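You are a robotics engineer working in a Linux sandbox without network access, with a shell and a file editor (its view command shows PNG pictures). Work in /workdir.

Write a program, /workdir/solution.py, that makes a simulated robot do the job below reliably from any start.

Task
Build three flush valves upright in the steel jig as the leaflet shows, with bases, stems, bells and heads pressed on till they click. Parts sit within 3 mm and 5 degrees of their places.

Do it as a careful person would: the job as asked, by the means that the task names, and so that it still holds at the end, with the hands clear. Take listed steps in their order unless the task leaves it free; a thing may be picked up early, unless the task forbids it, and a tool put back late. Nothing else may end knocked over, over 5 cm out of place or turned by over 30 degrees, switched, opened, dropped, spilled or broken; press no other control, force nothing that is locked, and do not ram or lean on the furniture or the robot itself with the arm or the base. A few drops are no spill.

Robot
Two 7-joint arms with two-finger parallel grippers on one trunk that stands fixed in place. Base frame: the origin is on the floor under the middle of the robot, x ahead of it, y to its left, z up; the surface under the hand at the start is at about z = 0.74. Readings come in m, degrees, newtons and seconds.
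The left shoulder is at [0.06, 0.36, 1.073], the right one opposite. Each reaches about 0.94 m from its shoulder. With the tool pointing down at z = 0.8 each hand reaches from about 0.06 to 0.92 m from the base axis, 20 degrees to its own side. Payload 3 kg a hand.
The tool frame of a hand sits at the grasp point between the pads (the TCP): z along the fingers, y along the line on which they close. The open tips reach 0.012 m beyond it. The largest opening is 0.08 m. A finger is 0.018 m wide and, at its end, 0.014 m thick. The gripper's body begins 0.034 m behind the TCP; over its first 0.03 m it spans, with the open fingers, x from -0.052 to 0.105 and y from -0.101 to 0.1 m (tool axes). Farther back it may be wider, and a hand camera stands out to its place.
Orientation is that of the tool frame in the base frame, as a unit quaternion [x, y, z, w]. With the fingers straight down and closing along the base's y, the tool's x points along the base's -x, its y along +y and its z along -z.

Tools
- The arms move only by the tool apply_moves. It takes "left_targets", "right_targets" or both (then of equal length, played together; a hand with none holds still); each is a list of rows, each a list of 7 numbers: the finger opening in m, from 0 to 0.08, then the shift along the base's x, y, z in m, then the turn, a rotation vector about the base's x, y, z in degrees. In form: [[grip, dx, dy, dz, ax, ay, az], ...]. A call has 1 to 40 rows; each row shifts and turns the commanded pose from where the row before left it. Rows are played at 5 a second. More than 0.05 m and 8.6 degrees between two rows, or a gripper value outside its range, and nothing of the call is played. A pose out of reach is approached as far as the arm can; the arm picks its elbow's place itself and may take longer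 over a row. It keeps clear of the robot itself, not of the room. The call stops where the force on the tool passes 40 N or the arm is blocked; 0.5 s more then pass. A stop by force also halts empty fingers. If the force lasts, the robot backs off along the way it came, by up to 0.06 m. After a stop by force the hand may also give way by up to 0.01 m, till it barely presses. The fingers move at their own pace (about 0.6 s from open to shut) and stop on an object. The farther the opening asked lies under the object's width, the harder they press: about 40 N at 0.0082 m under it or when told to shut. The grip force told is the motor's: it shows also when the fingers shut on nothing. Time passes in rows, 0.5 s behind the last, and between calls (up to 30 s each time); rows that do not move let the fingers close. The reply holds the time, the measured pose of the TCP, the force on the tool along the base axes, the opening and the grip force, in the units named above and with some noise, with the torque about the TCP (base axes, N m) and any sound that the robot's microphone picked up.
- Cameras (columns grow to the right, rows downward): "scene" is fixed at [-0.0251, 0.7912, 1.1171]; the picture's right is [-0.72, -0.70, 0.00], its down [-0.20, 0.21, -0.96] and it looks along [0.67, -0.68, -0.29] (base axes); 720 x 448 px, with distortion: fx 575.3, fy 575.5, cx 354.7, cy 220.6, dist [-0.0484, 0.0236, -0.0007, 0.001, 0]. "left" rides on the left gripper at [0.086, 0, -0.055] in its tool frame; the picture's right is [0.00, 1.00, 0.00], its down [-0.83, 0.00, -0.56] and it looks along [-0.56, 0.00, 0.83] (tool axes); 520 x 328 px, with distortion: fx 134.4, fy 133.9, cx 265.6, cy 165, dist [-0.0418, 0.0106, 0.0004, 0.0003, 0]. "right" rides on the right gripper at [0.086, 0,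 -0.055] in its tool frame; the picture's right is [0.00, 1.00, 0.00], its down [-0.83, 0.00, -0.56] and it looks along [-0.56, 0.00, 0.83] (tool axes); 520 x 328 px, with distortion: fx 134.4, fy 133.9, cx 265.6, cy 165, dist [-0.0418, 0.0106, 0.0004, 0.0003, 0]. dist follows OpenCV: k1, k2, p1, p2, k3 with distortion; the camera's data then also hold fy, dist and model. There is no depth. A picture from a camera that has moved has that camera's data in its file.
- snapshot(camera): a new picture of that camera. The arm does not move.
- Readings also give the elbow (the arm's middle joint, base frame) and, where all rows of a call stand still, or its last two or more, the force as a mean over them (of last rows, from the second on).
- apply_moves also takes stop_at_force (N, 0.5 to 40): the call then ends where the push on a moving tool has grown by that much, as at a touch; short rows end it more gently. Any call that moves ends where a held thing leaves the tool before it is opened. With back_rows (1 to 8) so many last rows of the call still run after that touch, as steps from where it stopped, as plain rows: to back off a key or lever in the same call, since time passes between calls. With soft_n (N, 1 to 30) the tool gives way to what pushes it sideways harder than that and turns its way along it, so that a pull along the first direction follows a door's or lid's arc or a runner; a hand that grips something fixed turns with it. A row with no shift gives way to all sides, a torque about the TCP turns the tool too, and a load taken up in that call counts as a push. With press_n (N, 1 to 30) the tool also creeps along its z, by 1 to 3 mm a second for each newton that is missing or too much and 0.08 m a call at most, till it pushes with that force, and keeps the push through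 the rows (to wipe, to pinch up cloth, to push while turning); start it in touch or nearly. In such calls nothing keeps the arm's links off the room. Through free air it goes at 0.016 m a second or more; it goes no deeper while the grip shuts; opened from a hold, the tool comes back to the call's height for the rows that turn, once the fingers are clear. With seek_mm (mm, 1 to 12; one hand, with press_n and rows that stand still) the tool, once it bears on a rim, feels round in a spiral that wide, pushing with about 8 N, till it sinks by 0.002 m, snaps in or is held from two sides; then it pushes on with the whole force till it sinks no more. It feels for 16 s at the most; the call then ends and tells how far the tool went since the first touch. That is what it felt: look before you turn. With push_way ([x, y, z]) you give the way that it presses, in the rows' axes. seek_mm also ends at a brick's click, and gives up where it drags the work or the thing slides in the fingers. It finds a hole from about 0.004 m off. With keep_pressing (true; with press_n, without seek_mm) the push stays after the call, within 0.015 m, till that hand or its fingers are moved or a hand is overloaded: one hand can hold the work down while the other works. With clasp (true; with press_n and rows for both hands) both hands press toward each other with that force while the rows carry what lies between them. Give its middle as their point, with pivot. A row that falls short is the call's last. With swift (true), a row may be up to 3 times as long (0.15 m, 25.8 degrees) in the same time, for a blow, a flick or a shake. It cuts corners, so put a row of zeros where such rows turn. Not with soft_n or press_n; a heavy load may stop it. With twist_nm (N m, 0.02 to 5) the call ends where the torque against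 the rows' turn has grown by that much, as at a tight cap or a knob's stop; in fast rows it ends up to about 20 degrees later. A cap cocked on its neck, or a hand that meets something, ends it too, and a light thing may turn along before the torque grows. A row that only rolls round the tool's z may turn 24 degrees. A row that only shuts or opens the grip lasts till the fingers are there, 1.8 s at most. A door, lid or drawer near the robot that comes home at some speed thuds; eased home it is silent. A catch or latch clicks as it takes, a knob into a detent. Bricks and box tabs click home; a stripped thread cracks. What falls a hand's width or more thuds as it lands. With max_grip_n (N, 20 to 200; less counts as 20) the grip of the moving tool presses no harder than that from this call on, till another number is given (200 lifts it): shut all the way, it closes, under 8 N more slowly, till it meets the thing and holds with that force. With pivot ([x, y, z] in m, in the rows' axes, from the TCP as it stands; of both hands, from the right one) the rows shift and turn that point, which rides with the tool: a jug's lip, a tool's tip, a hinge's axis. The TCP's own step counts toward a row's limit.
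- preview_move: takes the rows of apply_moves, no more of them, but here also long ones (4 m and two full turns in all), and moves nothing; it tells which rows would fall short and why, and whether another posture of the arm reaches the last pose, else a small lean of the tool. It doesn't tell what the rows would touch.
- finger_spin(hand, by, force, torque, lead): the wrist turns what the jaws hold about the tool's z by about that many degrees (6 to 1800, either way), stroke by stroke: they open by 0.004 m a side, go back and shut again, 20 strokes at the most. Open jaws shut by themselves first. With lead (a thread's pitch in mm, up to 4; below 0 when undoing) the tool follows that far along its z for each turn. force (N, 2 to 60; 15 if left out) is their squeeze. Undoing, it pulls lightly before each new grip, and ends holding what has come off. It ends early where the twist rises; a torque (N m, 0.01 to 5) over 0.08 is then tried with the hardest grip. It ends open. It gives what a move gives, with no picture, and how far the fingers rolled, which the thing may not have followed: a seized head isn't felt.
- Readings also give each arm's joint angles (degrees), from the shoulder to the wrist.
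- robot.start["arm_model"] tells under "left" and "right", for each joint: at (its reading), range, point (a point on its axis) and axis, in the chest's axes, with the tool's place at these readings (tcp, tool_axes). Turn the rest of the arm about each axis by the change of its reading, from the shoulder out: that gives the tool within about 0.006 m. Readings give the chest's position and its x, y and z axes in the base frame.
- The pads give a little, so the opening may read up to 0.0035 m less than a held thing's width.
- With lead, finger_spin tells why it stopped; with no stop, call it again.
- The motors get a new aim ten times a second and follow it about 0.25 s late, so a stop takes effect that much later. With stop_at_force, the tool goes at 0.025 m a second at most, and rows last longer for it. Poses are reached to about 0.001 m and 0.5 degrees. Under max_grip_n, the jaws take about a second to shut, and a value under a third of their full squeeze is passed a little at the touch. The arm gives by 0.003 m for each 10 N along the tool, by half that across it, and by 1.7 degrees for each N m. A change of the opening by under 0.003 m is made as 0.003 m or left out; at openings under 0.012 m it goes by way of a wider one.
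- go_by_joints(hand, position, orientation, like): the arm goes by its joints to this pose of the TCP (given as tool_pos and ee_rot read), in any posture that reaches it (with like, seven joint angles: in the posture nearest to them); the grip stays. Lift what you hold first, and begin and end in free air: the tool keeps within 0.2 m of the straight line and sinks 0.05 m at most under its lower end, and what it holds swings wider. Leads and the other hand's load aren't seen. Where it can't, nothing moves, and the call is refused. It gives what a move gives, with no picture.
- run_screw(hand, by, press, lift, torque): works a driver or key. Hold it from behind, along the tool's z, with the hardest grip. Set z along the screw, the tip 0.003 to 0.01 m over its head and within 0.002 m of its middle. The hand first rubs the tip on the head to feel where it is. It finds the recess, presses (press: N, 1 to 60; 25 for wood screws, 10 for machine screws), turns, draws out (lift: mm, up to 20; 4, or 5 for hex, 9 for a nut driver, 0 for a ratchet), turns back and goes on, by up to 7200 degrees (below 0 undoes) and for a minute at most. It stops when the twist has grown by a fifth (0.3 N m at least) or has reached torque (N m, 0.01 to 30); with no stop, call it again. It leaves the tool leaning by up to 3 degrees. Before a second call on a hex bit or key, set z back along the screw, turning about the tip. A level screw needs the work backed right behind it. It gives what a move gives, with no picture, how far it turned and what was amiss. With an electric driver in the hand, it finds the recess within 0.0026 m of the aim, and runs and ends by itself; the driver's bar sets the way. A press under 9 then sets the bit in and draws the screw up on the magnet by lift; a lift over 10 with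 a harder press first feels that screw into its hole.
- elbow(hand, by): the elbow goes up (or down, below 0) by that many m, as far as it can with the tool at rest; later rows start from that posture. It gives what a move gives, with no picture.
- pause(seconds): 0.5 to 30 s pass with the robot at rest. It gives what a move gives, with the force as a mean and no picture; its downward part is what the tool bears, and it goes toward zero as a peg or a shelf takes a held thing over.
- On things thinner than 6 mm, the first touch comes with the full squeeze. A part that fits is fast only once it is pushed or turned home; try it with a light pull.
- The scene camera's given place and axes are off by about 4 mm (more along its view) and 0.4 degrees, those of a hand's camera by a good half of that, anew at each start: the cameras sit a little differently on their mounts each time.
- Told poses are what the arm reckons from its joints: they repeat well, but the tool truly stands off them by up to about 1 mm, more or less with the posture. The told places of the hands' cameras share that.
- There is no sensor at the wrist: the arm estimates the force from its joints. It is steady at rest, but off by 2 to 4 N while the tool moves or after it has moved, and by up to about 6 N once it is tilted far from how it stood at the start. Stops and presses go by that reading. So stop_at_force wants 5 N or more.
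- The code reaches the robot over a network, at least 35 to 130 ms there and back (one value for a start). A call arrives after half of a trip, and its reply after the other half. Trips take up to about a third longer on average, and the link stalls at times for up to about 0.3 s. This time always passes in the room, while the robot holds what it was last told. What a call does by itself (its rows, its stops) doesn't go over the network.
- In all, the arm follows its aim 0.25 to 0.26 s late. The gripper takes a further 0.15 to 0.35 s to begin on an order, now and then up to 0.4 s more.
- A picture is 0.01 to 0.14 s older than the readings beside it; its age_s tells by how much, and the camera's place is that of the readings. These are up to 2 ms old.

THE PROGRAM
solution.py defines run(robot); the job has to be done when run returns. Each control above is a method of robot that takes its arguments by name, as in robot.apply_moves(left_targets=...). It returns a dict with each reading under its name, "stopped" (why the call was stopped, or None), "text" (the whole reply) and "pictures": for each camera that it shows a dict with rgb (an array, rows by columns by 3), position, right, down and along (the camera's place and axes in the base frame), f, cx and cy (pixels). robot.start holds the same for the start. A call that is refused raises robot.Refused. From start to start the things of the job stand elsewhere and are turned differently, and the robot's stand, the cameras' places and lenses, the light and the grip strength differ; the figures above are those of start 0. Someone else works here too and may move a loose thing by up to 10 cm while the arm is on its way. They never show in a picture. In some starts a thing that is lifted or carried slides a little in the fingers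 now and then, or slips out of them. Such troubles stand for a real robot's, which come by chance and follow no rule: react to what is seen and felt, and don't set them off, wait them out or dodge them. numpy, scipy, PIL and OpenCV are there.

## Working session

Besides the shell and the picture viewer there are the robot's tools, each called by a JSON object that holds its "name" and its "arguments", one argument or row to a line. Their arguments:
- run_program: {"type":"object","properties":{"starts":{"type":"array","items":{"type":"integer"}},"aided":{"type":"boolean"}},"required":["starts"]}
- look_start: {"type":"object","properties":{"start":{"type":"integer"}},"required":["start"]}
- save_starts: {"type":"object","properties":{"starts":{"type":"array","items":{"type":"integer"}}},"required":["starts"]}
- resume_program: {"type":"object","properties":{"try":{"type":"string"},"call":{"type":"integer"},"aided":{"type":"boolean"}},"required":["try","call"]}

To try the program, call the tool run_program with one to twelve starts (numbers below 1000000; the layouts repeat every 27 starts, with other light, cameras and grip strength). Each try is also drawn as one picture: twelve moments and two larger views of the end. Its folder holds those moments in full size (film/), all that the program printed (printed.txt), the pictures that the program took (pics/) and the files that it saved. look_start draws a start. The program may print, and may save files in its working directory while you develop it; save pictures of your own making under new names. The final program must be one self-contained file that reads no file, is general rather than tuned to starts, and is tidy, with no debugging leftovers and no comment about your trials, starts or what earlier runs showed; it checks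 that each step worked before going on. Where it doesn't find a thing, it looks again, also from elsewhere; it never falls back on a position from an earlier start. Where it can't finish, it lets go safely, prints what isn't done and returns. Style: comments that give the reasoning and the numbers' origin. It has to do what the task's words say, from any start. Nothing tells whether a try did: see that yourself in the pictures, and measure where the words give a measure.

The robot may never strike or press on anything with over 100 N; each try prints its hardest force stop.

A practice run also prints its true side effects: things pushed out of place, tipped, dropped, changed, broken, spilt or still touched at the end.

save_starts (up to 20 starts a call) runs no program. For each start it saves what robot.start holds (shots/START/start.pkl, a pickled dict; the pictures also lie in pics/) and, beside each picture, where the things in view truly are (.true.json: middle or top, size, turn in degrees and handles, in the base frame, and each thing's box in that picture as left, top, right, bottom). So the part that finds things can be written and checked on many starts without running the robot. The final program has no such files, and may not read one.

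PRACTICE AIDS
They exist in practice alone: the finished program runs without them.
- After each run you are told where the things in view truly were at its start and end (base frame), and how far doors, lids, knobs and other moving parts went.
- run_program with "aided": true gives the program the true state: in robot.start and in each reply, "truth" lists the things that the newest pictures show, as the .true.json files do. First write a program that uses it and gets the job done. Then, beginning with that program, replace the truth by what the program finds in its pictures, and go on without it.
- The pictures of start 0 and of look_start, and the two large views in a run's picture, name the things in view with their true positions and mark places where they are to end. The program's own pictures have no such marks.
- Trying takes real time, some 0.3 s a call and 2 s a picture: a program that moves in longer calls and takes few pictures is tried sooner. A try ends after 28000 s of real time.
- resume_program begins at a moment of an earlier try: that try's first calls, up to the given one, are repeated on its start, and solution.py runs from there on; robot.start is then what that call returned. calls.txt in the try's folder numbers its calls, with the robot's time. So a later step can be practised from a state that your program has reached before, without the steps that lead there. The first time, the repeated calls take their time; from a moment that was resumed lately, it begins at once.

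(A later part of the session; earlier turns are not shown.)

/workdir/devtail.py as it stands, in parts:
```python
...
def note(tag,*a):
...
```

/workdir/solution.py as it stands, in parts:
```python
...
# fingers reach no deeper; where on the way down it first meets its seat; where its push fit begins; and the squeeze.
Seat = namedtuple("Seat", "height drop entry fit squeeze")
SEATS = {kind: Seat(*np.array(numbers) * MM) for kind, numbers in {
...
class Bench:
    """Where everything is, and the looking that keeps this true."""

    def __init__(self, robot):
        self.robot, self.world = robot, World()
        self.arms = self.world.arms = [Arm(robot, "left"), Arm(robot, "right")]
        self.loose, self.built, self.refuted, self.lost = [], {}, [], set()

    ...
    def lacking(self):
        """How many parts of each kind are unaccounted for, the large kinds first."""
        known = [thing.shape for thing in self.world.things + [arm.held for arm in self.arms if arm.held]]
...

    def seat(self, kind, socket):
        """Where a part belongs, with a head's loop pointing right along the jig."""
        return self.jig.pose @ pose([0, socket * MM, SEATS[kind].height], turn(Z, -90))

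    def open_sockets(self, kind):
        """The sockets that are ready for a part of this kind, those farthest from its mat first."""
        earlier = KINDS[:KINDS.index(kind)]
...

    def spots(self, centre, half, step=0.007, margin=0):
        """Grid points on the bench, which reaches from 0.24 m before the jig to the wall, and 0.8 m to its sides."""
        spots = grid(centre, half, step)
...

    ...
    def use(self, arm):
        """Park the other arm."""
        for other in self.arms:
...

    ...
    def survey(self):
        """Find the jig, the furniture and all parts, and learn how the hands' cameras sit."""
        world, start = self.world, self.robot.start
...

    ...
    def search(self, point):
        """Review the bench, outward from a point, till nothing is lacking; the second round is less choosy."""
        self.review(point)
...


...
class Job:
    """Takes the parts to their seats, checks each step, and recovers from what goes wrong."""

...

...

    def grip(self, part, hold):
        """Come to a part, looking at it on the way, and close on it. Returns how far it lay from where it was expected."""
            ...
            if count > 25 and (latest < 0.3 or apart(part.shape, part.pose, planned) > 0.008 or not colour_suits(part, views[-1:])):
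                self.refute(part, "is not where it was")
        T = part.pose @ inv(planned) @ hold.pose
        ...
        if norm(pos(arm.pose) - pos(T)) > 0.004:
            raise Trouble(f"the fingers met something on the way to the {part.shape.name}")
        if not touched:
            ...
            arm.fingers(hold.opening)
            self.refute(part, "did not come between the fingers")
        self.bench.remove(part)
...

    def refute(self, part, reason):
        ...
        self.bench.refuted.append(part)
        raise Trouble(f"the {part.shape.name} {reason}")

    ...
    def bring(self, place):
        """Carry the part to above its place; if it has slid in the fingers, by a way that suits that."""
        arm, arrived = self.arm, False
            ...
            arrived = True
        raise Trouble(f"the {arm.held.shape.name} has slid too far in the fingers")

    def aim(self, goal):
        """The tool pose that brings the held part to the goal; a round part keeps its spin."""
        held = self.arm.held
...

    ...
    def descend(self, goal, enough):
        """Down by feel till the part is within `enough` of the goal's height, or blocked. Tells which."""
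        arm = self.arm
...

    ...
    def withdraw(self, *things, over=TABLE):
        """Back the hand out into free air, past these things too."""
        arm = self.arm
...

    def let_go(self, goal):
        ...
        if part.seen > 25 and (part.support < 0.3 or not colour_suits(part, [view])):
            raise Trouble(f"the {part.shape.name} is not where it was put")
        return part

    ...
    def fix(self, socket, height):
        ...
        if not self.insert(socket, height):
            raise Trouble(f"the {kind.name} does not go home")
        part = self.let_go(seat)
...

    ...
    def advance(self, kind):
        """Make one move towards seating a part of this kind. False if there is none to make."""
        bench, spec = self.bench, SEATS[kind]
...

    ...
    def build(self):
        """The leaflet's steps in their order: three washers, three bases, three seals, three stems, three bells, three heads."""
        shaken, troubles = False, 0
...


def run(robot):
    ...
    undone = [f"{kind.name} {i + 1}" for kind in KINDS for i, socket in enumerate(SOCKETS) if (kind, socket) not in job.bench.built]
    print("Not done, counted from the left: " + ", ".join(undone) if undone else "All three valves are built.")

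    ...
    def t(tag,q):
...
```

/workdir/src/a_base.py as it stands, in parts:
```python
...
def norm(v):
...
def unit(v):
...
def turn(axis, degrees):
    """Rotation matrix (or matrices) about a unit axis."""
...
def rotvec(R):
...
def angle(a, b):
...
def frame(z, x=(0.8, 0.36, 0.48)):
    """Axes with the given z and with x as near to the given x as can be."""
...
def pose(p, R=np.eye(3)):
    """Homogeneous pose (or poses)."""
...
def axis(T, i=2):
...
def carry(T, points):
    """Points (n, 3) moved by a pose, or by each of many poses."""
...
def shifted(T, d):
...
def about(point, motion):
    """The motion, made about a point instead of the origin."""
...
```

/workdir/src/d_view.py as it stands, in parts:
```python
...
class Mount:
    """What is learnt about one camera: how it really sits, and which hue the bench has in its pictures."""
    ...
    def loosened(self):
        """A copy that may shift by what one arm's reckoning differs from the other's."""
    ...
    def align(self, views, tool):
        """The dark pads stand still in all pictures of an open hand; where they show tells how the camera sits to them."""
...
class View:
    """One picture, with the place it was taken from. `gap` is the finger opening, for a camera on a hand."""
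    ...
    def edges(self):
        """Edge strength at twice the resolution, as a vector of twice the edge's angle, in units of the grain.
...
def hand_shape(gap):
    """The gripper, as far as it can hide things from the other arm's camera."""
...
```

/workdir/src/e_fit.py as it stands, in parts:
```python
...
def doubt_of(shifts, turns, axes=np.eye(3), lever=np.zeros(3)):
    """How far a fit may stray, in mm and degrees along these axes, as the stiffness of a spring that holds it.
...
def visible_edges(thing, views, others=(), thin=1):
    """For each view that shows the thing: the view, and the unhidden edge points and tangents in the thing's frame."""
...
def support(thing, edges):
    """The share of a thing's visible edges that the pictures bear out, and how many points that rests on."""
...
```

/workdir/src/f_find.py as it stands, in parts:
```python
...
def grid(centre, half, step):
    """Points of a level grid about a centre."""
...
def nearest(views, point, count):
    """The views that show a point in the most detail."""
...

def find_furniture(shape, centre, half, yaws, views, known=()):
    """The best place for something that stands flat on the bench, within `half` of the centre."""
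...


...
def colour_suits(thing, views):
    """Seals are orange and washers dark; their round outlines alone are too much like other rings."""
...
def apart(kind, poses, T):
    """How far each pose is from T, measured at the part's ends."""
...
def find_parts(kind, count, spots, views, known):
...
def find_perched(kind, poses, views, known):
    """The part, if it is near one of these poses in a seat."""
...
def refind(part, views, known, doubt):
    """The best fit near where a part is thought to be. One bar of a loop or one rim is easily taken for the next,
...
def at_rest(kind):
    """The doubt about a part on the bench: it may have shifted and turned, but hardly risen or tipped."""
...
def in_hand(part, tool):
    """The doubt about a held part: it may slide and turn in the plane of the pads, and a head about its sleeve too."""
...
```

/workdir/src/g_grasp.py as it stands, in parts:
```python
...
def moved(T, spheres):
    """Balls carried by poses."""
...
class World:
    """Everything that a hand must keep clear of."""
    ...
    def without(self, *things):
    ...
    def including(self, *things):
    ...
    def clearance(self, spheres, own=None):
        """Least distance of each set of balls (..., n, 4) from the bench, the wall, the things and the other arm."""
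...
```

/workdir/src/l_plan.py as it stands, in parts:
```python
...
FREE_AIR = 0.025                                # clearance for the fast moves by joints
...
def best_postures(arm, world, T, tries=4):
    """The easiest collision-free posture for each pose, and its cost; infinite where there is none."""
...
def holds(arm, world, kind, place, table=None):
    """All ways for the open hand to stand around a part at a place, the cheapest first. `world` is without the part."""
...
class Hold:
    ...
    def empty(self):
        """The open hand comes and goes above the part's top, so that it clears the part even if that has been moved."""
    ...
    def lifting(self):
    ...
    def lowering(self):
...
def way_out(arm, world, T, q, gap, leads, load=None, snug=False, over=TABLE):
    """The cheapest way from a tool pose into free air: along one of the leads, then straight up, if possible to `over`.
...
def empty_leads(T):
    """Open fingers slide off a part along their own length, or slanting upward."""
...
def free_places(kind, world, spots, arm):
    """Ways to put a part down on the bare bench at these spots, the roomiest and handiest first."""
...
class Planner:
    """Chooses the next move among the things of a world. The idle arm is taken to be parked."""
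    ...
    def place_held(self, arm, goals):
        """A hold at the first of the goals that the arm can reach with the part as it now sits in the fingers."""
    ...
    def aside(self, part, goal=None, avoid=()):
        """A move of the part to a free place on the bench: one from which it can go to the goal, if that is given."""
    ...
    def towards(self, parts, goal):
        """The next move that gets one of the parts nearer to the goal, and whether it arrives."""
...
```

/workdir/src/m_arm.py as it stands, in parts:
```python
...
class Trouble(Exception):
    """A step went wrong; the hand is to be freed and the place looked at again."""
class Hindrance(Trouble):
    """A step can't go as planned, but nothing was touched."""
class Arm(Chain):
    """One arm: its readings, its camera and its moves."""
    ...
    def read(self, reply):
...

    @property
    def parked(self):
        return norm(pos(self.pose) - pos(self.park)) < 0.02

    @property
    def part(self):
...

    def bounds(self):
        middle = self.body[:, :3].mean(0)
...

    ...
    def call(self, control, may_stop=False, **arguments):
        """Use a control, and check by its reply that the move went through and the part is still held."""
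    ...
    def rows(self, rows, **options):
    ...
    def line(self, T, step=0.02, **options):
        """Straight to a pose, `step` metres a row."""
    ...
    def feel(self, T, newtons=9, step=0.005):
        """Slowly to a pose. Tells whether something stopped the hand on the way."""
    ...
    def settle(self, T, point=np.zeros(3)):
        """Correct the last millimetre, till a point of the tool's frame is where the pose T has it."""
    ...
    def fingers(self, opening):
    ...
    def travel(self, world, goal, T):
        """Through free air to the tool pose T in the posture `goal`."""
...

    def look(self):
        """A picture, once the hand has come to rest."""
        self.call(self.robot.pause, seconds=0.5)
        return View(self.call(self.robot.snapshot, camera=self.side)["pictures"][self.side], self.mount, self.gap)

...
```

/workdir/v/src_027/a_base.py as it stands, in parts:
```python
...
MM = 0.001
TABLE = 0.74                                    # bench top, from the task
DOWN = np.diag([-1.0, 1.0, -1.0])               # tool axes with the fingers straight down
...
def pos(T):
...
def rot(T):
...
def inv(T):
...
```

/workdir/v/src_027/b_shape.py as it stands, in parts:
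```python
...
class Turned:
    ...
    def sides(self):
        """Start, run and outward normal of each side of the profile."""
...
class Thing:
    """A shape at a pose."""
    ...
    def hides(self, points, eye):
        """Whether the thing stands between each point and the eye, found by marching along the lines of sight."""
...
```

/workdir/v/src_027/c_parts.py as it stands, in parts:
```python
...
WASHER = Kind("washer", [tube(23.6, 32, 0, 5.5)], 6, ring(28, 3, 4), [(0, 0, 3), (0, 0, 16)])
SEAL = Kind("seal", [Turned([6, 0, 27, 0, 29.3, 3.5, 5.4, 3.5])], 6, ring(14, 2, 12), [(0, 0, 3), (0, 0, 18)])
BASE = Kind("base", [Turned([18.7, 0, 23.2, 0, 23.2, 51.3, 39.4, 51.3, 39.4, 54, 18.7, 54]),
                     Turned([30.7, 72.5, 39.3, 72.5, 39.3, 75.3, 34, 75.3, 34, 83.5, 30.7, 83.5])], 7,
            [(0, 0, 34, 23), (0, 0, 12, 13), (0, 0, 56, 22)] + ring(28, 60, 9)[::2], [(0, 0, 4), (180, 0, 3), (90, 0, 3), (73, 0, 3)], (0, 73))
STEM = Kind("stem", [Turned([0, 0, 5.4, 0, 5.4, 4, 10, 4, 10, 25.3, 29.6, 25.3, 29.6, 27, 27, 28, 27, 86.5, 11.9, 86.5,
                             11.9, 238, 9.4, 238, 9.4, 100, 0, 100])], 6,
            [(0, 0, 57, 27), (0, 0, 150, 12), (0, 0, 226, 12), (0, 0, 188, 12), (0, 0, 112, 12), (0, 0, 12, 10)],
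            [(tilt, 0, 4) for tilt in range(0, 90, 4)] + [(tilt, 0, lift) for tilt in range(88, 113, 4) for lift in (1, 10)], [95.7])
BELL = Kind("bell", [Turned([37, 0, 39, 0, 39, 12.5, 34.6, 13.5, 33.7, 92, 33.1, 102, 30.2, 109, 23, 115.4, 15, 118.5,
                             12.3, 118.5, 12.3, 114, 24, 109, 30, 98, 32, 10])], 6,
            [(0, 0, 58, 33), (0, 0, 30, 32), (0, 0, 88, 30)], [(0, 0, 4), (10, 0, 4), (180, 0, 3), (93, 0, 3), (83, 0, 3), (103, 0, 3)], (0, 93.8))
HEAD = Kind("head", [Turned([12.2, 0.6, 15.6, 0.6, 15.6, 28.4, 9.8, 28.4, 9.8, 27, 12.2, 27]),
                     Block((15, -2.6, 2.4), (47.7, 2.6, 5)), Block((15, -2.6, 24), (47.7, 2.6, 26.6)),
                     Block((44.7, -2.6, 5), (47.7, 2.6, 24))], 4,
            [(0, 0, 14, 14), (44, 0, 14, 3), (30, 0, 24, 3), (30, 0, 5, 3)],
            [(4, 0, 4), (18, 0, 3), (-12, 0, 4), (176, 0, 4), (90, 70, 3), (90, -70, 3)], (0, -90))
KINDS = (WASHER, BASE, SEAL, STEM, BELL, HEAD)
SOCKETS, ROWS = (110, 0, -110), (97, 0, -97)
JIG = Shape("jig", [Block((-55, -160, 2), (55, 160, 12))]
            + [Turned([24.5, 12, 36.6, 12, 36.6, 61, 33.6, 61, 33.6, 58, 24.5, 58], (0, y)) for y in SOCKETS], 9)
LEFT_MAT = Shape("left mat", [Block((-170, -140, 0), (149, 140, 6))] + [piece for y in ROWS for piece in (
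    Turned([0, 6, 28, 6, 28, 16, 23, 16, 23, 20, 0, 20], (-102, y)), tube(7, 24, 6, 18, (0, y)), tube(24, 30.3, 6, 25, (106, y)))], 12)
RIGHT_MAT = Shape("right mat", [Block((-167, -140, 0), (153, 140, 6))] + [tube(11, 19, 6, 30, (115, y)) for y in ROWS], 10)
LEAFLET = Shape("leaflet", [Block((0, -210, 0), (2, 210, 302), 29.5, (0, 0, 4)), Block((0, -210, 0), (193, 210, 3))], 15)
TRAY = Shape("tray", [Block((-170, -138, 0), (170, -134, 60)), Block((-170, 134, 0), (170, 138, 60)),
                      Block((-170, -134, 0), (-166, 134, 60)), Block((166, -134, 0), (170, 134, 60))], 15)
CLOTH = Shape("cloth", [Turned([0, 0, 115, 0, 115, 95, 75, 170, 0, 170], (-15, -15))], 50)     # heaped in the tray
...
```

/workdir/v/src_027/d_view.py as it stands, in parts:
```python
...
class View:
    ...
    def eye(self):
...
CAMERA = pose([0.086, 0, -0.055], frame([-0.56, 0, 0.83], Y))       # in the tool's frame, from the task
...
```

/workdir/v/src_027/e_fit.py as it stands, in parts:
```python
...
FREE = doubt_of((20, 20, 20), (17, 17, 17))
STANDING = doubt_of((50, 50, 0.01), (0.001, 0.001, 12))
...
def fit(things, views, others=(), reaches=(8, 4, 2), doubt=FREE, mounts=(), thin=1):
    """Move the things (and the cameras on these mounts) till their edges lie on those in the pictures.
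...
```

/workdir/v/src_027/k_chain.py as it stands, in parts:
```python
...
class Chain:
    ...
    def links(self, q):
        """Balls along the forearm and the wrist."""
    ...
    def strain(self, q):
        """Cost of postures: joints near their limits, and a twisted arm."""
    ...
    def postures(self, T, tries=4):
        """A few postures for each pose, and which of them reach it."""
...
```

```bash
cd /workdir && python - <<'EOF'
s=open('src/m_arm.py').read()
a=s.index('    def look(self):')
s=s[:a]+'''    def reach(self, world, poses):
        """Go to the first of these tool poses that lies in free air and within reach. Tells whether there was one."""
        for T in poses[world.clearance(moved(poses, self.load()), self) > FREE_AIR][:30]:
            q, reached = self.postures(T[None], 10)
            q = q[reached][world.clearance(self.links(q[reached]), self) > FREE_AIR]
            if len(q):
                with contextlib.suppress(Hindrance):
                    self.travel(world, min(q, key=lambda q: self.strain(q) + 0.4 * np.abs(q - self.q).max()), T)
                    return True
        return False

    def look(self):
        """A picture, once the hand has come to rest."""
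        self.call(self.robot.pause, seconds=0.5)
        return View(self.robot.snapshot(camera=self.side)["pictures"][self.side], self.mount, self.gap)
'''
open('src/m_arm.py','w').write(s)
EOF
cat > src/n_scene.py <<'EOF'
# ---------------------------------------------------------------- knowing the bench

# For each kind, in mm: the height of its foot above the bench when home; how far above that it is let go, since the
# fingers reach no deeper; where on the way down it first meets its seat; where its push fit begins; and the squeeze.
Seat = namedtuple("Seat", "height drop entry fit squeeze")
SEATS = {kind: Seat(*np.array(numbers) * MM) for kind, numbers in {
    WASHER: (58, 7, 7, 0, 3), BASE: (15.5, 0, 50, 5, 20), SEAL: (70, 35, 35, 0, 3),
    STEM: (69, 0, 6, 6, 20), BELL: (91, 0, 218, 12, 20), HEAD: (279.5, 0, 29, 19, 20)}.items()}
UNDER = {SEAL: BASE, STEM: BASE, BELL: STEM, HEAD: STEM}        # what a part goes into or onto, if not the jig

# Survey poses: x and y from the jig, yaw of the hand. Differing yaws let the fit tell a camera's own error from the scene.
SURVEY = {"right": [(-0.2, -0.35, 0), (0, -0.55, 0), (0.15, -0.52, 90), (0.22, -0.33, 90), (0.22, -0.33, 170), (-0.05, -0.3, 60),
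                    (0.02, -0.32, 0), (0.2, -0.42, 0), (0.15, -0.25, -60), (-0.1, -0.15, -90), (0.02, -0.1, 0)],
          "left": [(-0.08, 0.34, 0), (0.1, 0.34, 0), (0.05, 0.25, -90), (0.05, 0.2, 30), (-0.05, 0.05, 0)]}
FURNITURE = {"right": [(RIGHT_MAT, (-0.018, -0.32)), (LEAFLET, (0.165, 0)), (TRAY, (0.222, -0.66))], "left": [(LEFT_MAT, (-0.016, 0.32))]}
SEARCH = [(x, y, 0) for x in (-0.05, 0.25) for y in (0, -0.3, 0.3, -0.6, 0.6)]      # from the jig; they cover the bench


class Bench:
    """Where everything is, and the looking that keeps this true."""

    def __init__(self, robot):
        self.robot, self.world = robot, World()
        self.arms = self.world.arms = [Arm(robot, "left"), Arm(robot, "right")]
        self.jig, self.loose, self.built, self.refuted, self.lost = None, [], {}, [], set()

    # ------------------------------------------------------------ bookkeeping

    def add(self, part):
        self.loose.append(part)
        self.world.things.append(part)

    def remove(self, part):
        self.loose.remove(part)
        self.world.things.remove(part)

    def install(self, kind, socket):
        self.built[kind, socket] = Thing(kind, self.seat(kind, socket))
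        self.world.things.append(self.built[kind, socket])

    def lacking(self):
        """How many parts of each kind are unaccounted for, the large kinds first."""
        known = [thing.shape for thing in self.world.things + [arm.held for arm in self.arms if arm.held]]
        return {kind: 3 - known.count(kind) for kind in (BELL, STEM, BASE, SEAL, WASHER, HEAD) if known.count(kind) < 3}

    def seat(self, kind, socket):
        """Where a part belongs, with a head's loop pointing right along the jig."""
        return self.jig.pose @ pose([0, socket * MM, SEATS[kind].height], turn(Z, -90))

    def under(self, kind, socket):
        return self.built.get((UNDER.get(kind), socket), self.jig)

    def open_sockets(self, kind):
        """The sockets that are ready for a part of this kind, those farthest from its mat first."""
        earlier = KINDS[:KINDS.index(kind)]
        order = SOCKETS if kind in (STEM, BELL, HEAD) else SOCKETS[::-1]
        return [s for s in order if (kind, s) not in self.built and all((other, s) in self.built for other in earlier)]

    def spots(self, centre, half, step=0.007, margin=0):
        """Grid points on the bench, which reaches from 0.24 m before the jig to the wall, and 0.8 m to its sides."""
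        spots = grid(centre, half, step)
        x, y, _ = (spots - pos(self.jig.pose)).T
        return spots[(x > margin - 0.24) & (x < 0.46 - margin) & (np.abs(y) < 0.8 - margin)]

    def planner(self):
        return Planner(self.world, self.loose, self.spots(pos(self.jig.pose), (0.45, 0.8), 0.04, 0.07))

    # ------------------------------------------------------------ placing the cameras

    def use(self, arm):
        """Park the other arm."""
        for other in self.arms:
            if other is not arm and not other.parked:
                other.travel(self.world, other.home, other.park)

    def looks(self, arm, places, height):
        """Pictures from above these points, each with the hand at a yaw; from higher up or nearer where that must be."""
        self.use(arm)
        views = []
        for point, yaw in places:
            reach = (point - arm.points[0]) * [1, 1, 0]
            point = (arm.points[0] + reach * min(1, 0.76 / norm(reach))) * [1, 1, 0]
            if arm.reach(self.world, pose(point + np.outer(np.arange(height, 1.2, 0.03), Z), turn(Z, yaw) @ DOWN)):
                views.append(arm.look())
        return views

    def look_around(self, point, yaws, distance, height):
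        """Pictures of a point from several sides, by the arm that is at work if it is about as near as the other."""
        arm = min(self.arms, key=lambda arm: norm(arm.points[0] - point) + 0.25 * arm.parked)
        return self.looks(arm, [(point - distance * turn(Z, yaw) @ X, yaw) for yaw in yaws], height)

    def post(self, holder, seat):
        """Send the idle arm to watch a part go to its seat. The holder's own camera lies in the plane of its pads,
        so a slide in that plane shows best along the line on which they close."""
        arm, part = next(arm for arm in self.arms if arm is not holder), holder.part
        yaw, dip, distance, roll = np.reshape(np.meshgrid(np.arange(0, 360, 15), (10, 25, 40), (0.2, 0.25, 0.3), (-90, 90)), (4, -1))
        sights = turn(Z, yaw) @ turn(Y, 90 + dip) @ turn(Z, roll)
        eyes = pos(part.pose) + 0.03 * Z - distance[:, None] * axis(sights)
        poses = pose(eyes, sights @ turn(X, -14)) @ inv(CAMERA)             # tipped, to have the part clear of the fingers
        points = carry(part.pose, part.shape.edges[::15, 0])
        hidden = np.any([thing.hides(np.tile(points, (len(eyes), 1)), np.repeat(eyes, len(points), 0))
                         for thing in self.world.things + [holder.hand]], 0).reshape(len(eyes), -1).mean(1)
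        cost = 2 * hidden - np.abs(axis(sights) @ axis(holder.pose, 1)) + 3 * distance + 0.1 * best_postures(arm, self.world, poses)[1]
        holder.body = np.vstack([holder.body - [0, 0, down, 0] for down in np.linspace(0, part.pose[2, 3] - seat[2, 3], 6)])
        arm.reach(self.world, poses[np.argsort(cost)])
        note("post", arm, holder)

    # ------------------------------------------------------------ finding

    def find_jig(self):
        start = self.robot.start
        views = [View(start["pictures"][arm.side], arm.mount, arm.gap) for arm in self.arms] + [View(start["pictures"]["scene"], Mount(3, 0.4))]
        for arm in self.arms:
            arm.line(shifted(arm.pose, (1.12 - pos(arm.pose)[2]) * Z))
        for enough, x, y in ((0.42, 0.55, -0.05), (0.38, 0.7, -0.15), (0.34, 0.7, 0.15), (0.3, 0.45, 0.1)):
            jig = find_furniture(JIG, (0.64, -0.04), 0.2, [0], views)
            if jig.support > enough:
                return jig
            views += self.look_around(np.array([x, y, TABLE]), [0], 0, 1.06)
        raise Trouble("the jig is nowhere to be seen")

    def survey(self):
        """Find the jig, the furniture and all parts, and learn how the hands' cameras sit."""
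        world, views = self.world, {}
        world.floor = 1.01                      # nothing is known yet: stay above the leaflet and a standing stem
        self.jig = self.find_jig()
        middle = pos(self.jig.pose)
        world.things.append(self.jig)
        world.wall = middle[0] + 0.46
        for arm in self.arms:
            views[arm] = self.looks(arm, [(middle + [x, y, 0], yaw) for x, y, yaw in SURVEY[arm.side]], 1.05)
            arm.mount.align(views[arm], arm.pose)
            fit([self.jig], views[arm], (), (6, 4, 3), STANDING, [arm.mount])
            for shape, at in FURNITURE[arm.side]:
                world.things.append(find_furniture(shape, middle[:2] + at, 0.05, [-4, 0, 4], nearest(views[arm], middle + [*at, 0], 5), world.things))
            spots = self.spots(middle + [0.1, 0.35 * arm.sign, 0], 0.45)
            for kind in (BASE, SEAL, WASHER) if arm.side == "left" else (BELL, STEM, HEAD):
                for part in find_parts(kind, 3, spots, views[arm], world.things):
                    self.add(part)
        world.things.append(Thing(CLOTH, next(t.pose for t in world.things if t.shape is TRAY)))
        world.floor = TABLE
        for arm in self.arms[::-1]:
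            views[arm] += self.looks(arm, [(middle + 0.02 * arm.sign * Y, yaw * arm.sign) for yaw in (-90, 10, 60)], 0.91)
        fit([self.jig] + self.loose, sum(views.values(), []), world.things, (4, 3, 2, 2),
            [STANDING] + [FREE] * len(self.loose), [arm.mount for arm in self.arms], 2)

    def perches(self, kind, socket):
        """Rough poses of a part that was let go over a socket."""
        tilts = np.array([np.eye(3)] + [turn(way, 12) for way in (X, -X, Y, -Y)])
        spins = turn(Z, np.arange(0, 1 if kind.round else 360, 15))
        heights = np.outer(np.arange(0, SEATS[kind].drop + SEATS[kind].fit + 0.004, 0.004), Z)
        return self.seat(kind, socket) @ pose(heights[:, None, None], tilts[:, None] @ spins).reshape(-1, 4, 4)

    def inspect(self, kind, socket):
        """Look closely at a ring that was let go over its seat, and count it as in, or as loose."""
        seat, under = self.seat(kind, socket), self.under(kind, socket)
        views = self.look_around(pos(seat), (-70, 50), -0.03, 0.88)
        for part in find_perched(kind, self.perches(kind, socket), views, self.world.things):
            seen = Thing(under.shape, under.pose)
            fit([part, seen], views, self.world.without(under).things + [part, seen], (3, 2, 2), [FREE, doubt_of((1, 1, 1), (0.1, 0.1, 0.1))])
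            off = pos(part.pose) - carry(seen.pose @ inv(under.pose), pos(seat)[None])[0]
            note("inspect", part, views, off)
            # A washer that has missed its recess rides on the rim, 3 mm higher; a seal can miss only by staying on the cage.
            if part.support > 0.3 and (off[2] < 0.008 if kind is SEAL else norm(off) < 0.003 and angle(axis(part.pose), Z) < 2.5):
                return self.install(kind, socket)
            if part.support > 0.3:
                return self.add(part)
        return None

    def follow_up(self, thing, views):
        """Find a mat or the jig anew if it has been pushed."""
        known, probe = self.world.without(thing).things, Thing(thing.shape, thing.pose)
        fit([probe], views, known, (6, 4, 3, 2), STANDING)
        if probe.seen > 200 and probe.support < 0.3:
            yaws = np.degrees(rotvec(rot(thing.pose))[2]) + np.arange(-20, 21, 5)
            probe = max(probe, find_furniture(thing.shape, pos(thing.pose), 0.11, yaws, views[::2], known), key=lambda t: t.support)
        note("furniture", thing, probe)
        if probe.seen > 200 and probe.support > 0.3 and apart(thing.shape, probe.pose, thing.pose) > 0.004:
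            motion = probe.pose @ inv(thing.pose)
            for rider in [thing, *(self.built.values() if thing is self.jig else ())]:
                rider.pose = motion @ rider.pose

    def review(self, point, least=0.42):
        """Look around a point: check what should be there, and find the parts that are lacking."""
        stems_in = all((STEM, socket) in self.built for socket in SOCKETS)      # a loose one might stand in the way
        views = self.look_around(point, (170, 100, 45, 0, -45, -100), 0.08, 0.98 if stems_in else 1.05)
        if len(views) < 2:
            return
        for thing in [thing for thing in self.world.things if norm((thing.middle - point)[:2]) < 0.22]:
            if thing.shape in (JIG, LEFT_MAT, RIGHT_MAT):
                self.follow_up(thing, views)
            elif thing in self.loose:
                probe = Thing(thing.shape, thing.pose)
                fit([probe], views, self.world.without(thing).things, (4, 3, 2))
                note("check", thing, probe, views)
                if probe.seen > 50 and (probe.support < 0.33 or apart(thing.shape, probe.pose, thing.pose) > 0.005 or not colour_suits(probe, views)):
                    self.remove(thing)
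        for kind, count in self.lacking().items():
            found = find_parts(kind, count, self.spots(point, 0.25), views, self.world.things)
            for socket in self.open_sockets(kind):
                if norm((pos(self.seat(kind, socket)) - point)[:2]) < 0.25:
                    found += find_perched(kind, self.perches(kind, socket), views, self.world.things)
            for part in sorted(found, key=lambda part: -part.support)[:count]:
                note("found", part, views)
                doubts = sum(kind is ghost.shape and apart(kind, part.pose, ghost.pose) < 0.008 for ghost in self.refuted)
                if part.support > least + 0.05 * doubts:
                    self.add(part)

    def search(self, point):
        """Review the bench, outward from a point, till nothing is lacking; the second round is less choosy."""
        self.review(point)
        places = sorted(pos(self.jig.pose) + SEARCH, key=lambda place: norm((place - point)[:2]))
        for least, place in itertools.product((0.42, 0.33), places):
            if not self.lacking().keys() - self.lost:
                return
            self.review(place, least)
        self.lost |= self.lacking().keys()
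EOF
cat > src/p_job.py <<'EOF'
# ---------------------------------------------------------------- the job

RETRIES = np.array([0 * X, 0 * X, X, -X, Y, -Y]) * 2.5 * MM     # sideways offsets for a part that won't go in


class Job:
    """Takes the parts to their seats, checks each step, and recovers from what goes wrong."""

    def __init__(self, robot):
        self.bench = Bench(robot)
        self.world, self.arm = self.bench.world, self.bench.arms[0]
        self.heading = None                     # the hold that the hand is on its way to
        self.failures = Counter()               # for each kind and socket
        self.remarks = []

    # ------------------------------------------------------------ taking

    def approach(self, hold):
        """Bring the open hand to where its straight way to a hold begins."""
        self.arm, self.heading = hold.arm, hold
        self.bench.use(hold.arm)
        hold.arm.fingers(hold.opening)
        hold.arm.travel(self.world, hold.empty.q, hold.empty.poses[-1])

    def home_in(self, part, hold):
        """Come near a part, looking at it on the way. Returns the tool pose that suits where it really lies."""
        arm, kind, known = self.arm, part.shape, self.world.without(part).things
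        planned, views, stops, motion = Thing(kind, part.pose), [], hold.empty.poses[::-1], np.eye(4)
        for T in stops + [shifted(hold.pose, 0.04 * unit(pos(stops[-1]) - pos(hold.pose)))]:
            if views:
                arm.line(motion @ T, 0.012)
            views.append(arm.look())
            seen = refind(planned, views, known, at_rest(kind))
            latest, count = support(seen, visible_edges(seen, views[-1:], known))
            note("seen", self, seen, views, planned.pose, latest, count)
            if count > 25 and (max(latest + 0.07, seen.support) < 0.32 or latest < 0.2 or not colour_suits(seen, views[-1:])):
                self.refute(part, "is not where it was")
            if seen.seen > 25:
                part.pose = pose(pos(seen.pose), frame(axis(seen.pose), axis(planned.pose, 0))) if kind.round else seen.pose
            motion = part.pose @ inv(planned.pose)
            if norm(pos(motion @ hold.pose) - pos(hold.pose)) > 0.007 or norm(rotvec(rot(motion))) > np.radians(12):
                self.heading = None
                raise Hindrance(f"the {kind.name} lies otherwise than planned for")
        return motion @ hold.pose

    def close_on(self, part, hold, T):
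        """Feel the way to the tool pose T and grip. Tells whether the part is between the fingers."""
        arm = self.arm
        touched = arm.feel(T, 7)
        if norm(pos(arm.pose) - pos(T)) > 0.004:
            touched = arm.feel(T, 10)
        if norm(pos(arm.pose) - pos(T)) > 0.004:
            raise Trouble(f"the fingers met something on the way to the {part.shape.name}")
        if not touched:
            arm.settle(T)
        for _ in range(3):
            arm.fingers(hold.width - SEATS[part.shape].squeeze)
            arm.rows(np.zeros((2, 6)))
            note("grip", arm, part, T)
            excess = arm.gap - hold.width + MM                  # the pads give by about 1 mm
            if abs(excess) < 0.003 and arm.squeeze > 2:
                return True
            arm.fingers(hold.opening)
            if excess < 0:
                break
            arm.rows([np.r_[1.5 * MM * (axis(part.pose) if part.shape is BASE else Z), 0, 0, 0]])      # a tip has caught a flange or a holder
        return False

    def refute(self, part, reason):
        self.bench.remove(part)
        self.bench.refuted.append(part)
        raise Trouble(f"the {part.shape.name} {reason}")

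    def take(self, part, hold):
        """Grip a part and lift it into free air."""
        self.approach(hold)
        if not self.close_on(part, hold, self.home_in(part, hold)):
            self.refute(part, "did not come between the fingers")
        arm, shift, self.heading = self.arm, pos(self.arm.pose) - pos(hold.pose), None
        self.bench.remove(part)
        arm.held = SimpleNamespace(shape=part.shape, pose=inv(arm.pose) @ part.pose, width=arm.gap, opening=hold.opening)
        turned = rot(arm.pose)
        for T in hold.lifting.poses:
            arm.line(pose(pos(T) + shift, turned), 0.012)

    def measure(self):
        """See how the part sits in the fingers, also with the other arm if that is watching. Returns the pictures."""
        arm = self.arm
        views = [arm.look()] + [other.look() for other in self.bench.arms if other is not arm and not other.parked]
        part = refind(arm.part, views, self.world.things + [arm.hand], in_hand(arm.part, arm.pose))
        note("held", arm, part, views)
        arm.held.pose = inv(arm.pose) @ part.pose
        return views

    # ------------------------------------------------------------ putting

    def bring(self, place, watched=False):
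        """Carry the part to above its place; if it has slid in the fingers, by a way that suits that."""
        arm, goal, arrived = self.arm, place.part.pose, False
        for _ in range(6):
            self.measure()
            if apart(arm.held.shape, arm.held.pose, place.grip) > 0.008:
                self.bench.use(arm)
                place, arrived = self.bench.planner().place_held(arm, [goal]), False
                if place is None:
                    break
            if arrived:
                arm.line(shifted(self.aim(goal), self.height_over(goal) * Z), 0.01)
                return
            self.heading, arrived = place, True
            arm.travel(self.world, place.lowering.q, place.lowering.poses[-1])
            if watched:
                self.bench.post(arm, goal)
        raise Hindrance(f"the {arm.held.shape.name} has slid too far in the fingers")

    def aim(self, goal):
        """The tool pose that brings the held part to the goal; a round part keeps its spin."""
        held = self.arm.held
        if held.shape.round:
            goal = pose(pos(goal), frame(axis(goal), axis(self.arm.part.pose, 0)))
        return goal @ inv(held.pose)

    def height_over(self, goal):
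        return pos(self.arm.part.pose)[2] - pos(goal)[2]

    def sight(self, socket):
        """The held part's seat as the pictures show it beside the part, so that the arm's and the cameras' errors cancel."""
        views = self.measure()
        arm, part = self.arm, self.arm.part
        seat, under = self.bench.seat(part.shape, socket), self.bench.under(part.shape, socket)
        seen, lean = Thing(under.shape, under.pose), 0.5 if under.shape is STEM else 0.01       # a stem stands loose in its base
        for view in views[1:]:
            view.mount = view.mount.loosened()
        fit([part, seen], views, self.world.without(under).things + [part, seen, arm.hand], (4, 3, 2, 2),
            [in_hand(part, arm.pose), doubt_of((1.2, 1.2, 0.1), (lean, lean, 0.01))], [view.mount for view in views[1:]])
        mouth = pos(seat) + SEATS[part.shape].entry * Z
        shift = carry(seen.pose @ inv(under.pose), mouth[None])[0] - mouth
        note("sight", arm, seen, part, views, shift)
        arm.held.pose = inv(arm.pose) @ part.pose
        return shifted(seat, shift * (seen.support > 0.25))

    def descend(self, goal, enough):
        """Down by feel till the part is within `enough` of the goal's height, or blocked. Tells which."""
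        arm = self.arm
        for _ in range(6):
            before = self.height_over(goal)
            arm.feel(shifted(arm.pose, -(before + 0.006) * Z), 8, 0.005 if before > 0.04 else 0.002)
            note("touch", arm, goal)
            if self.height_over(goal) < enough:
                return True
            if self.height_over(goal) > before - MM:
                break
        return False

    def press(self, seat, clicks):
        """Push harder and harder till it clicks. The fits take up to 25 N, the reading is off by up to 6 N,
        and the arm gives by up to 0.8 mm a newton."""
        arm, rest = self.arm, self.arm.force[2]
        for newtons in (27, 33, 36):
            if arm.clicks > clicks:
                break
            arm.line(shifted(arm.pose, -(self.height_over(seat) + 0.028) * Z), 0.0012,
                     stop_at_force=float(np.clip(newtons - arm.force[2], 10, 39)), may_stop=True)
            note("press", arm, seat)
            for _ in range(4):
                if (push := arm.force[2] - rest) > 4:
                    arm.rows([[0, 0, push * 0.4 * MM, 0, 0, 0]])
        if arm.clicks > clicks and self.height_over(seat) > 0.004:      # the robot has backed off, and lifted the valve
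            self.descend(seat, 0.004)

    def insert(self, socket):
        """Lower the held part into its seat, and press it till it clicks if it is one that does."""
        arm, kind = self.arm, self.arm.held.shape
        spec, seat, clicks = SEATS[kind], self.bench.seat(kind, socket), arm.clicks
        height = spec.entry + 0.005
        arm.line(shifted(self.aim(seat), height * Z), 0.01)
        for attempt, offset in enumerate(RETRIES):
            if attempt == 1 and kind is not STEM:
                self.bench.post(arm, seat)
            seat = self.sight(socket)
            above = shifted(self.aim(seat), offset + height * Z)
            if angle(axis(above), axis(arm.pose)) > 0.4 or angle(axis(above, 0), axis(arm.pose, 0)) > 0.4 or norm(pos(above) - pos(arm.pose)) > 0.002:
                arm.feel(above, 15)
            arm.settle(above, pos(arm.held.pose))
            note("above", arm, seat)
            if self.descend(seat, spec.drop + spec.fit + 0.002):
                if not spec.fit:
                    return
                self.press(seat, clicks)
            if arm.clicks > clicks:
                return
            height = self.height_over(seat) + 0.008
            arm.line(shifted(arm.pose, 0.008 * Z), 0.003)
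        raise Trouble(f"the {kind.name} does not go home")

    def withdraw(self, *things, over=TABLE):
        """Back the hand out into free air, past these things too."""
        arm = self.arm
        load = moved(arm.held.pose, arm.held.shape.skin) if arm.held else None
        leads = [[0.02 * Z], [0.03 * unit(Z - axis(arm.pose))]] if arm.held else empty_leads(arm.pose)
        way = way_out(arm, self.world.including(*things), arm.pose, arm.q, arm.gap, leads, load, True, over)
        if way is None:
            arm.feel(shifted(arm.pose, 0.06 * unit(Z - axis(arm.pose) * (not arm.held))), 15)
        for T in way.poses if way else ():
            arm.line(T, 0.012)

    def let_go(self, opening):
        """Open the fingers and back out."""
        parts, self.arm.held, self.heading = [self.arm.part] if self.arm.held else [], None, None
        self.arm.fingers(opening)
        self.bench.use(self.arm)
        self.withdraw(*parts)

    def set_down(self, place):
        """Put the held part on the bench, and see where it comes to rest."""
        arm, goal = self.arm, place.part.pose
        self.bring(place)
        arm.line(shifted(self.aim(goal), 0.012 * Z), 0.01)
        self.descend(goal, 0.004)
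        part = Thing(arm.held.shape, shifted(arm.part.pose, -self.height_over(goal) * Z))
        self.let_go(arm.held.opening)
        views = [arm.look()]
        seen = refind(part, views, self.world.things, at_rest(part.shape))
        note("placed", arm, seen, views, part.pose)
        if seen.support < 0.35 or not colour_suits(seen, views):
            raise Trouble(f"the {part.shape.name} is not where it was put")
        self.bench.add(seen)

    def fix(self, place, socket):
        """Seat the held part and let go. A click shows that it is home; a ring is looked at."""
        kind, opening = self.arm.held.shape, self.arm.held.opening
        self.bring(place, kind is STEM)         # a stem's pin has the least play, and is far from the fingers
        clicks = self.arm.clicks
        try:
            self.insert(socket)
        except Trouble:
            if not SEATS[kind].fit or self.arm.clicks == clicks:        # what has clicked must never be lifted again
                raise
        if SEATS[kind].fit:
            self.bench.install(kind, socket)
        self.let_go(opening)
        if not SEATS[kind].fit:
            self.bench.inspect(kind, socket)
        if (kind, socket) not in self.bench.built:
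            raise (Trouble if kind in self.bench.lacking() else Hindrance)(f"the {kind.name} has missed its seat")

    def turn_head(self, head, degrees):
        """Turn a head that is already on, by its sleeve."""
        world = self.bench.planner().world.without(head)
        options = sorted((hold for arm in self.bench.arms for hold in holds(arm, world, HEAD, head.pose)), key=lambda hold: hold.cost)
        hold = next((hold for hold in options if hold.empty), None)
        if hold:
            self.approach(hold)
            for T in hold.empty.poses[-2::-1]:
                hold.arm.line(T, 0.012)
            if self.close_on(head, hold, hold.pose):
                hold.arm.line(about(pos(head.pose), pose(0 * Z, turn(Z, degrees))) @ hold.arm.pose)
            self.let_go(hold.opening)

    def true_up(self, socket):
        """Look at a finished valve. Its head shows whether it stands right; a loop that points astray is turned."""
        head, seat = self.bench.built[HEAD, socket], self.bench.seat(HEAD, socket)
        for last in (False, False, True):
            views = self.bench.look_around(pos(seat) + 0.02 * axis(seat, 0), (-20, 70), -0.03, 1.1)
            seen = refind(Thing(HEAD, seat), views, self.world.without(head).things, doubt_of((2, 2, 1), (1, 1, 10), lever=pos(seat) - head.middle))
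            astray = np.degrees(rotvec(rot(seen.pose) @ rot(seat).T)[2])
            note("head", seen, views, seat)
            if seen.support < 0.3 or abs(astray) < 2.5 or last:
                break
            head.pose = seen.pose
            self.turn_head(head, -astray)
        if seen.support < 0.3 or abs(astray) > 5 or norm(pos(seen.pose) - pos(seat)) > 0.004:
            self.remarks.append(f"Valve {SOCKETS.index(socket) + 1} from the left does not look right.")

    # ------------------------------------------------------------ the order of work

    def advance(self, kind, socket):
        """Make one move towards seating a part of this kind. False if there is none to make."""
        bench, seat = self.bench, self.bench.seat(kind, socket)
        there = [part for part in bench.loose if norm((part.middle - pos(seat))[:2]) < 0.05]
        parts = there[:1] or [part for part in bench.loose if part.shape is kind]
        if parts and parts[0].shape is not kind:
            move, arrives = bench.planner().aside(parts[0]), False
        else:
            move, arrives = bench.planner().towards(parts, shifted(seat, SEATS[kind].drop * Z))
        note("plan", move, arrives)
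        if move:
            self.take(move.part, move.pick)
            if arrives:
                self.fix(move.place, socket)
            else:
                self.set_down(move.place)
        return bool(move)

    def recover(self, look):
        """Free the hand, and look at the place again if something may have moved."""
        arm, point = self.arm, pos(self.arm.pose)
        if self.heading:
            self.world.shunned.append(self.heading.pose)
        self.heading = None
        self.bench.use(arm)
        if arm.held:
            self.withdraw()
            self.measure()
            planner = self.bench.planner()
            place = planner.place_held(arm, free_places(arm.held.shape, planner.world, planner.spots, arm))
            if place is None:
                raise Trouble(f"there is no place to put the {arm.held.shape.name} down")
            self.set_down(place)
        elif arm.grip < arm.gap + 0.004:
            arm.fingers(arm.gap + 0.012)
        self.withdraw(over=0.98 if look else TABLE)
        if look:
            self.bench.search(point)

    def attempt(self, step):
        """Do a step, and clear up after it if it fails. Returns what the step does, or None."""
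        try:
            return step()
        except Trouble as trouble:
            print(f"Not this time: {trouble}.")
            note("trouble", self, trouble)
            look = not isinstance(trouble, Hindrance)
        for _ in range(3):
            try:
                return self.recover(look)
            except Trouble as trouble:
                print(f"While clearing up: {trouble}.")
                note("trouble", self, trouble)
                look = True
        raise Trouble("the hand can't be freed")

    def build(self):
        """The leaflet's steps in their order: three washers, three bases, three seals, three stems, three bells, three heads."""
        bench = self.bench
        for kind in KINDS:
            effort = dict.fromkeys(bench.open_sockets(kind), 0)         # moves spent on each socket; one is the rule
            while sockets := [socket for socket in bench.open_sockets(kind) if effort[socket] < 12]:
                if bench.lacking().keys() - bench.lost:
                    self.attempt(functools.partial(bench.search, pos(bench.jig.pose)))
                socket = min(sockets, key=lambda socket: effort[socket] // 6)
                stuck = self.attempt(functools.partial(self.advance, kind, socket)) is False
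                effort[socket] += 6 if stuck else 1
                if stuck:
                    self.world.shunned.clear()
                    for part in [part for part in bench.loose if part.shape is kind]:
                        self.attempt(functools.partial(bench.review, part.middle))
        for socket in SOCKETS:
            if (HEAD, socket) in bench.built:
                self.attempt(functools.partial(self.true_up, socket))

    def finish(self):
        """Leave the hands empty and clear, and say what is not done."""
        with contextlib.suppress(Trouble):
            if self.arm.held:
                self.arm.feel(shifted(self.arm.pose, (TABLE - pos(self.arm.pose)[2]) * Z), 6)
                self.let_go(self.arm.held.opening)
        for arm in self.bench.arms:
            with contextlib.suppress(Trouble):
                self.bench.use(arm)
        for number, socket in enumerate(SOCKETS, 1):
            if undone := [kind.name for kind in KINDS if (kind, socket) not in self.bench.built]:
                self.remarks.append(f"Valve {number} from the left lacks its {', '.join(undone)}.")
        print("\n".join(self.remarks) or "All three valves are built.")


def run(robot):
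    job = Job(robot)
    try:
        job.bench.survey()
        note("survey", job.bench)
        job.build()
    except Trouble as trouble:
        print(f"Giving up: {trouble}.")
    job.finish()
EOF
python - <<'EOF'
def sub(f,a,b,n=1):
    s=open(f).read(); assert s.count(a)>=1,(f,a); open(f,'w').write(s.replace(a,b,n))
sub('src/p_job.py','''        self.failures = Counter()               # for each kind and socket
''','')
sub('src/m_arm.py','''    def bounds(self):''','''    @property
    def hand(self):
        return Thing(hand_shape(self.gap), self.pose)

    def bounds(self):''')
EOF
```

```text
(no output)
```

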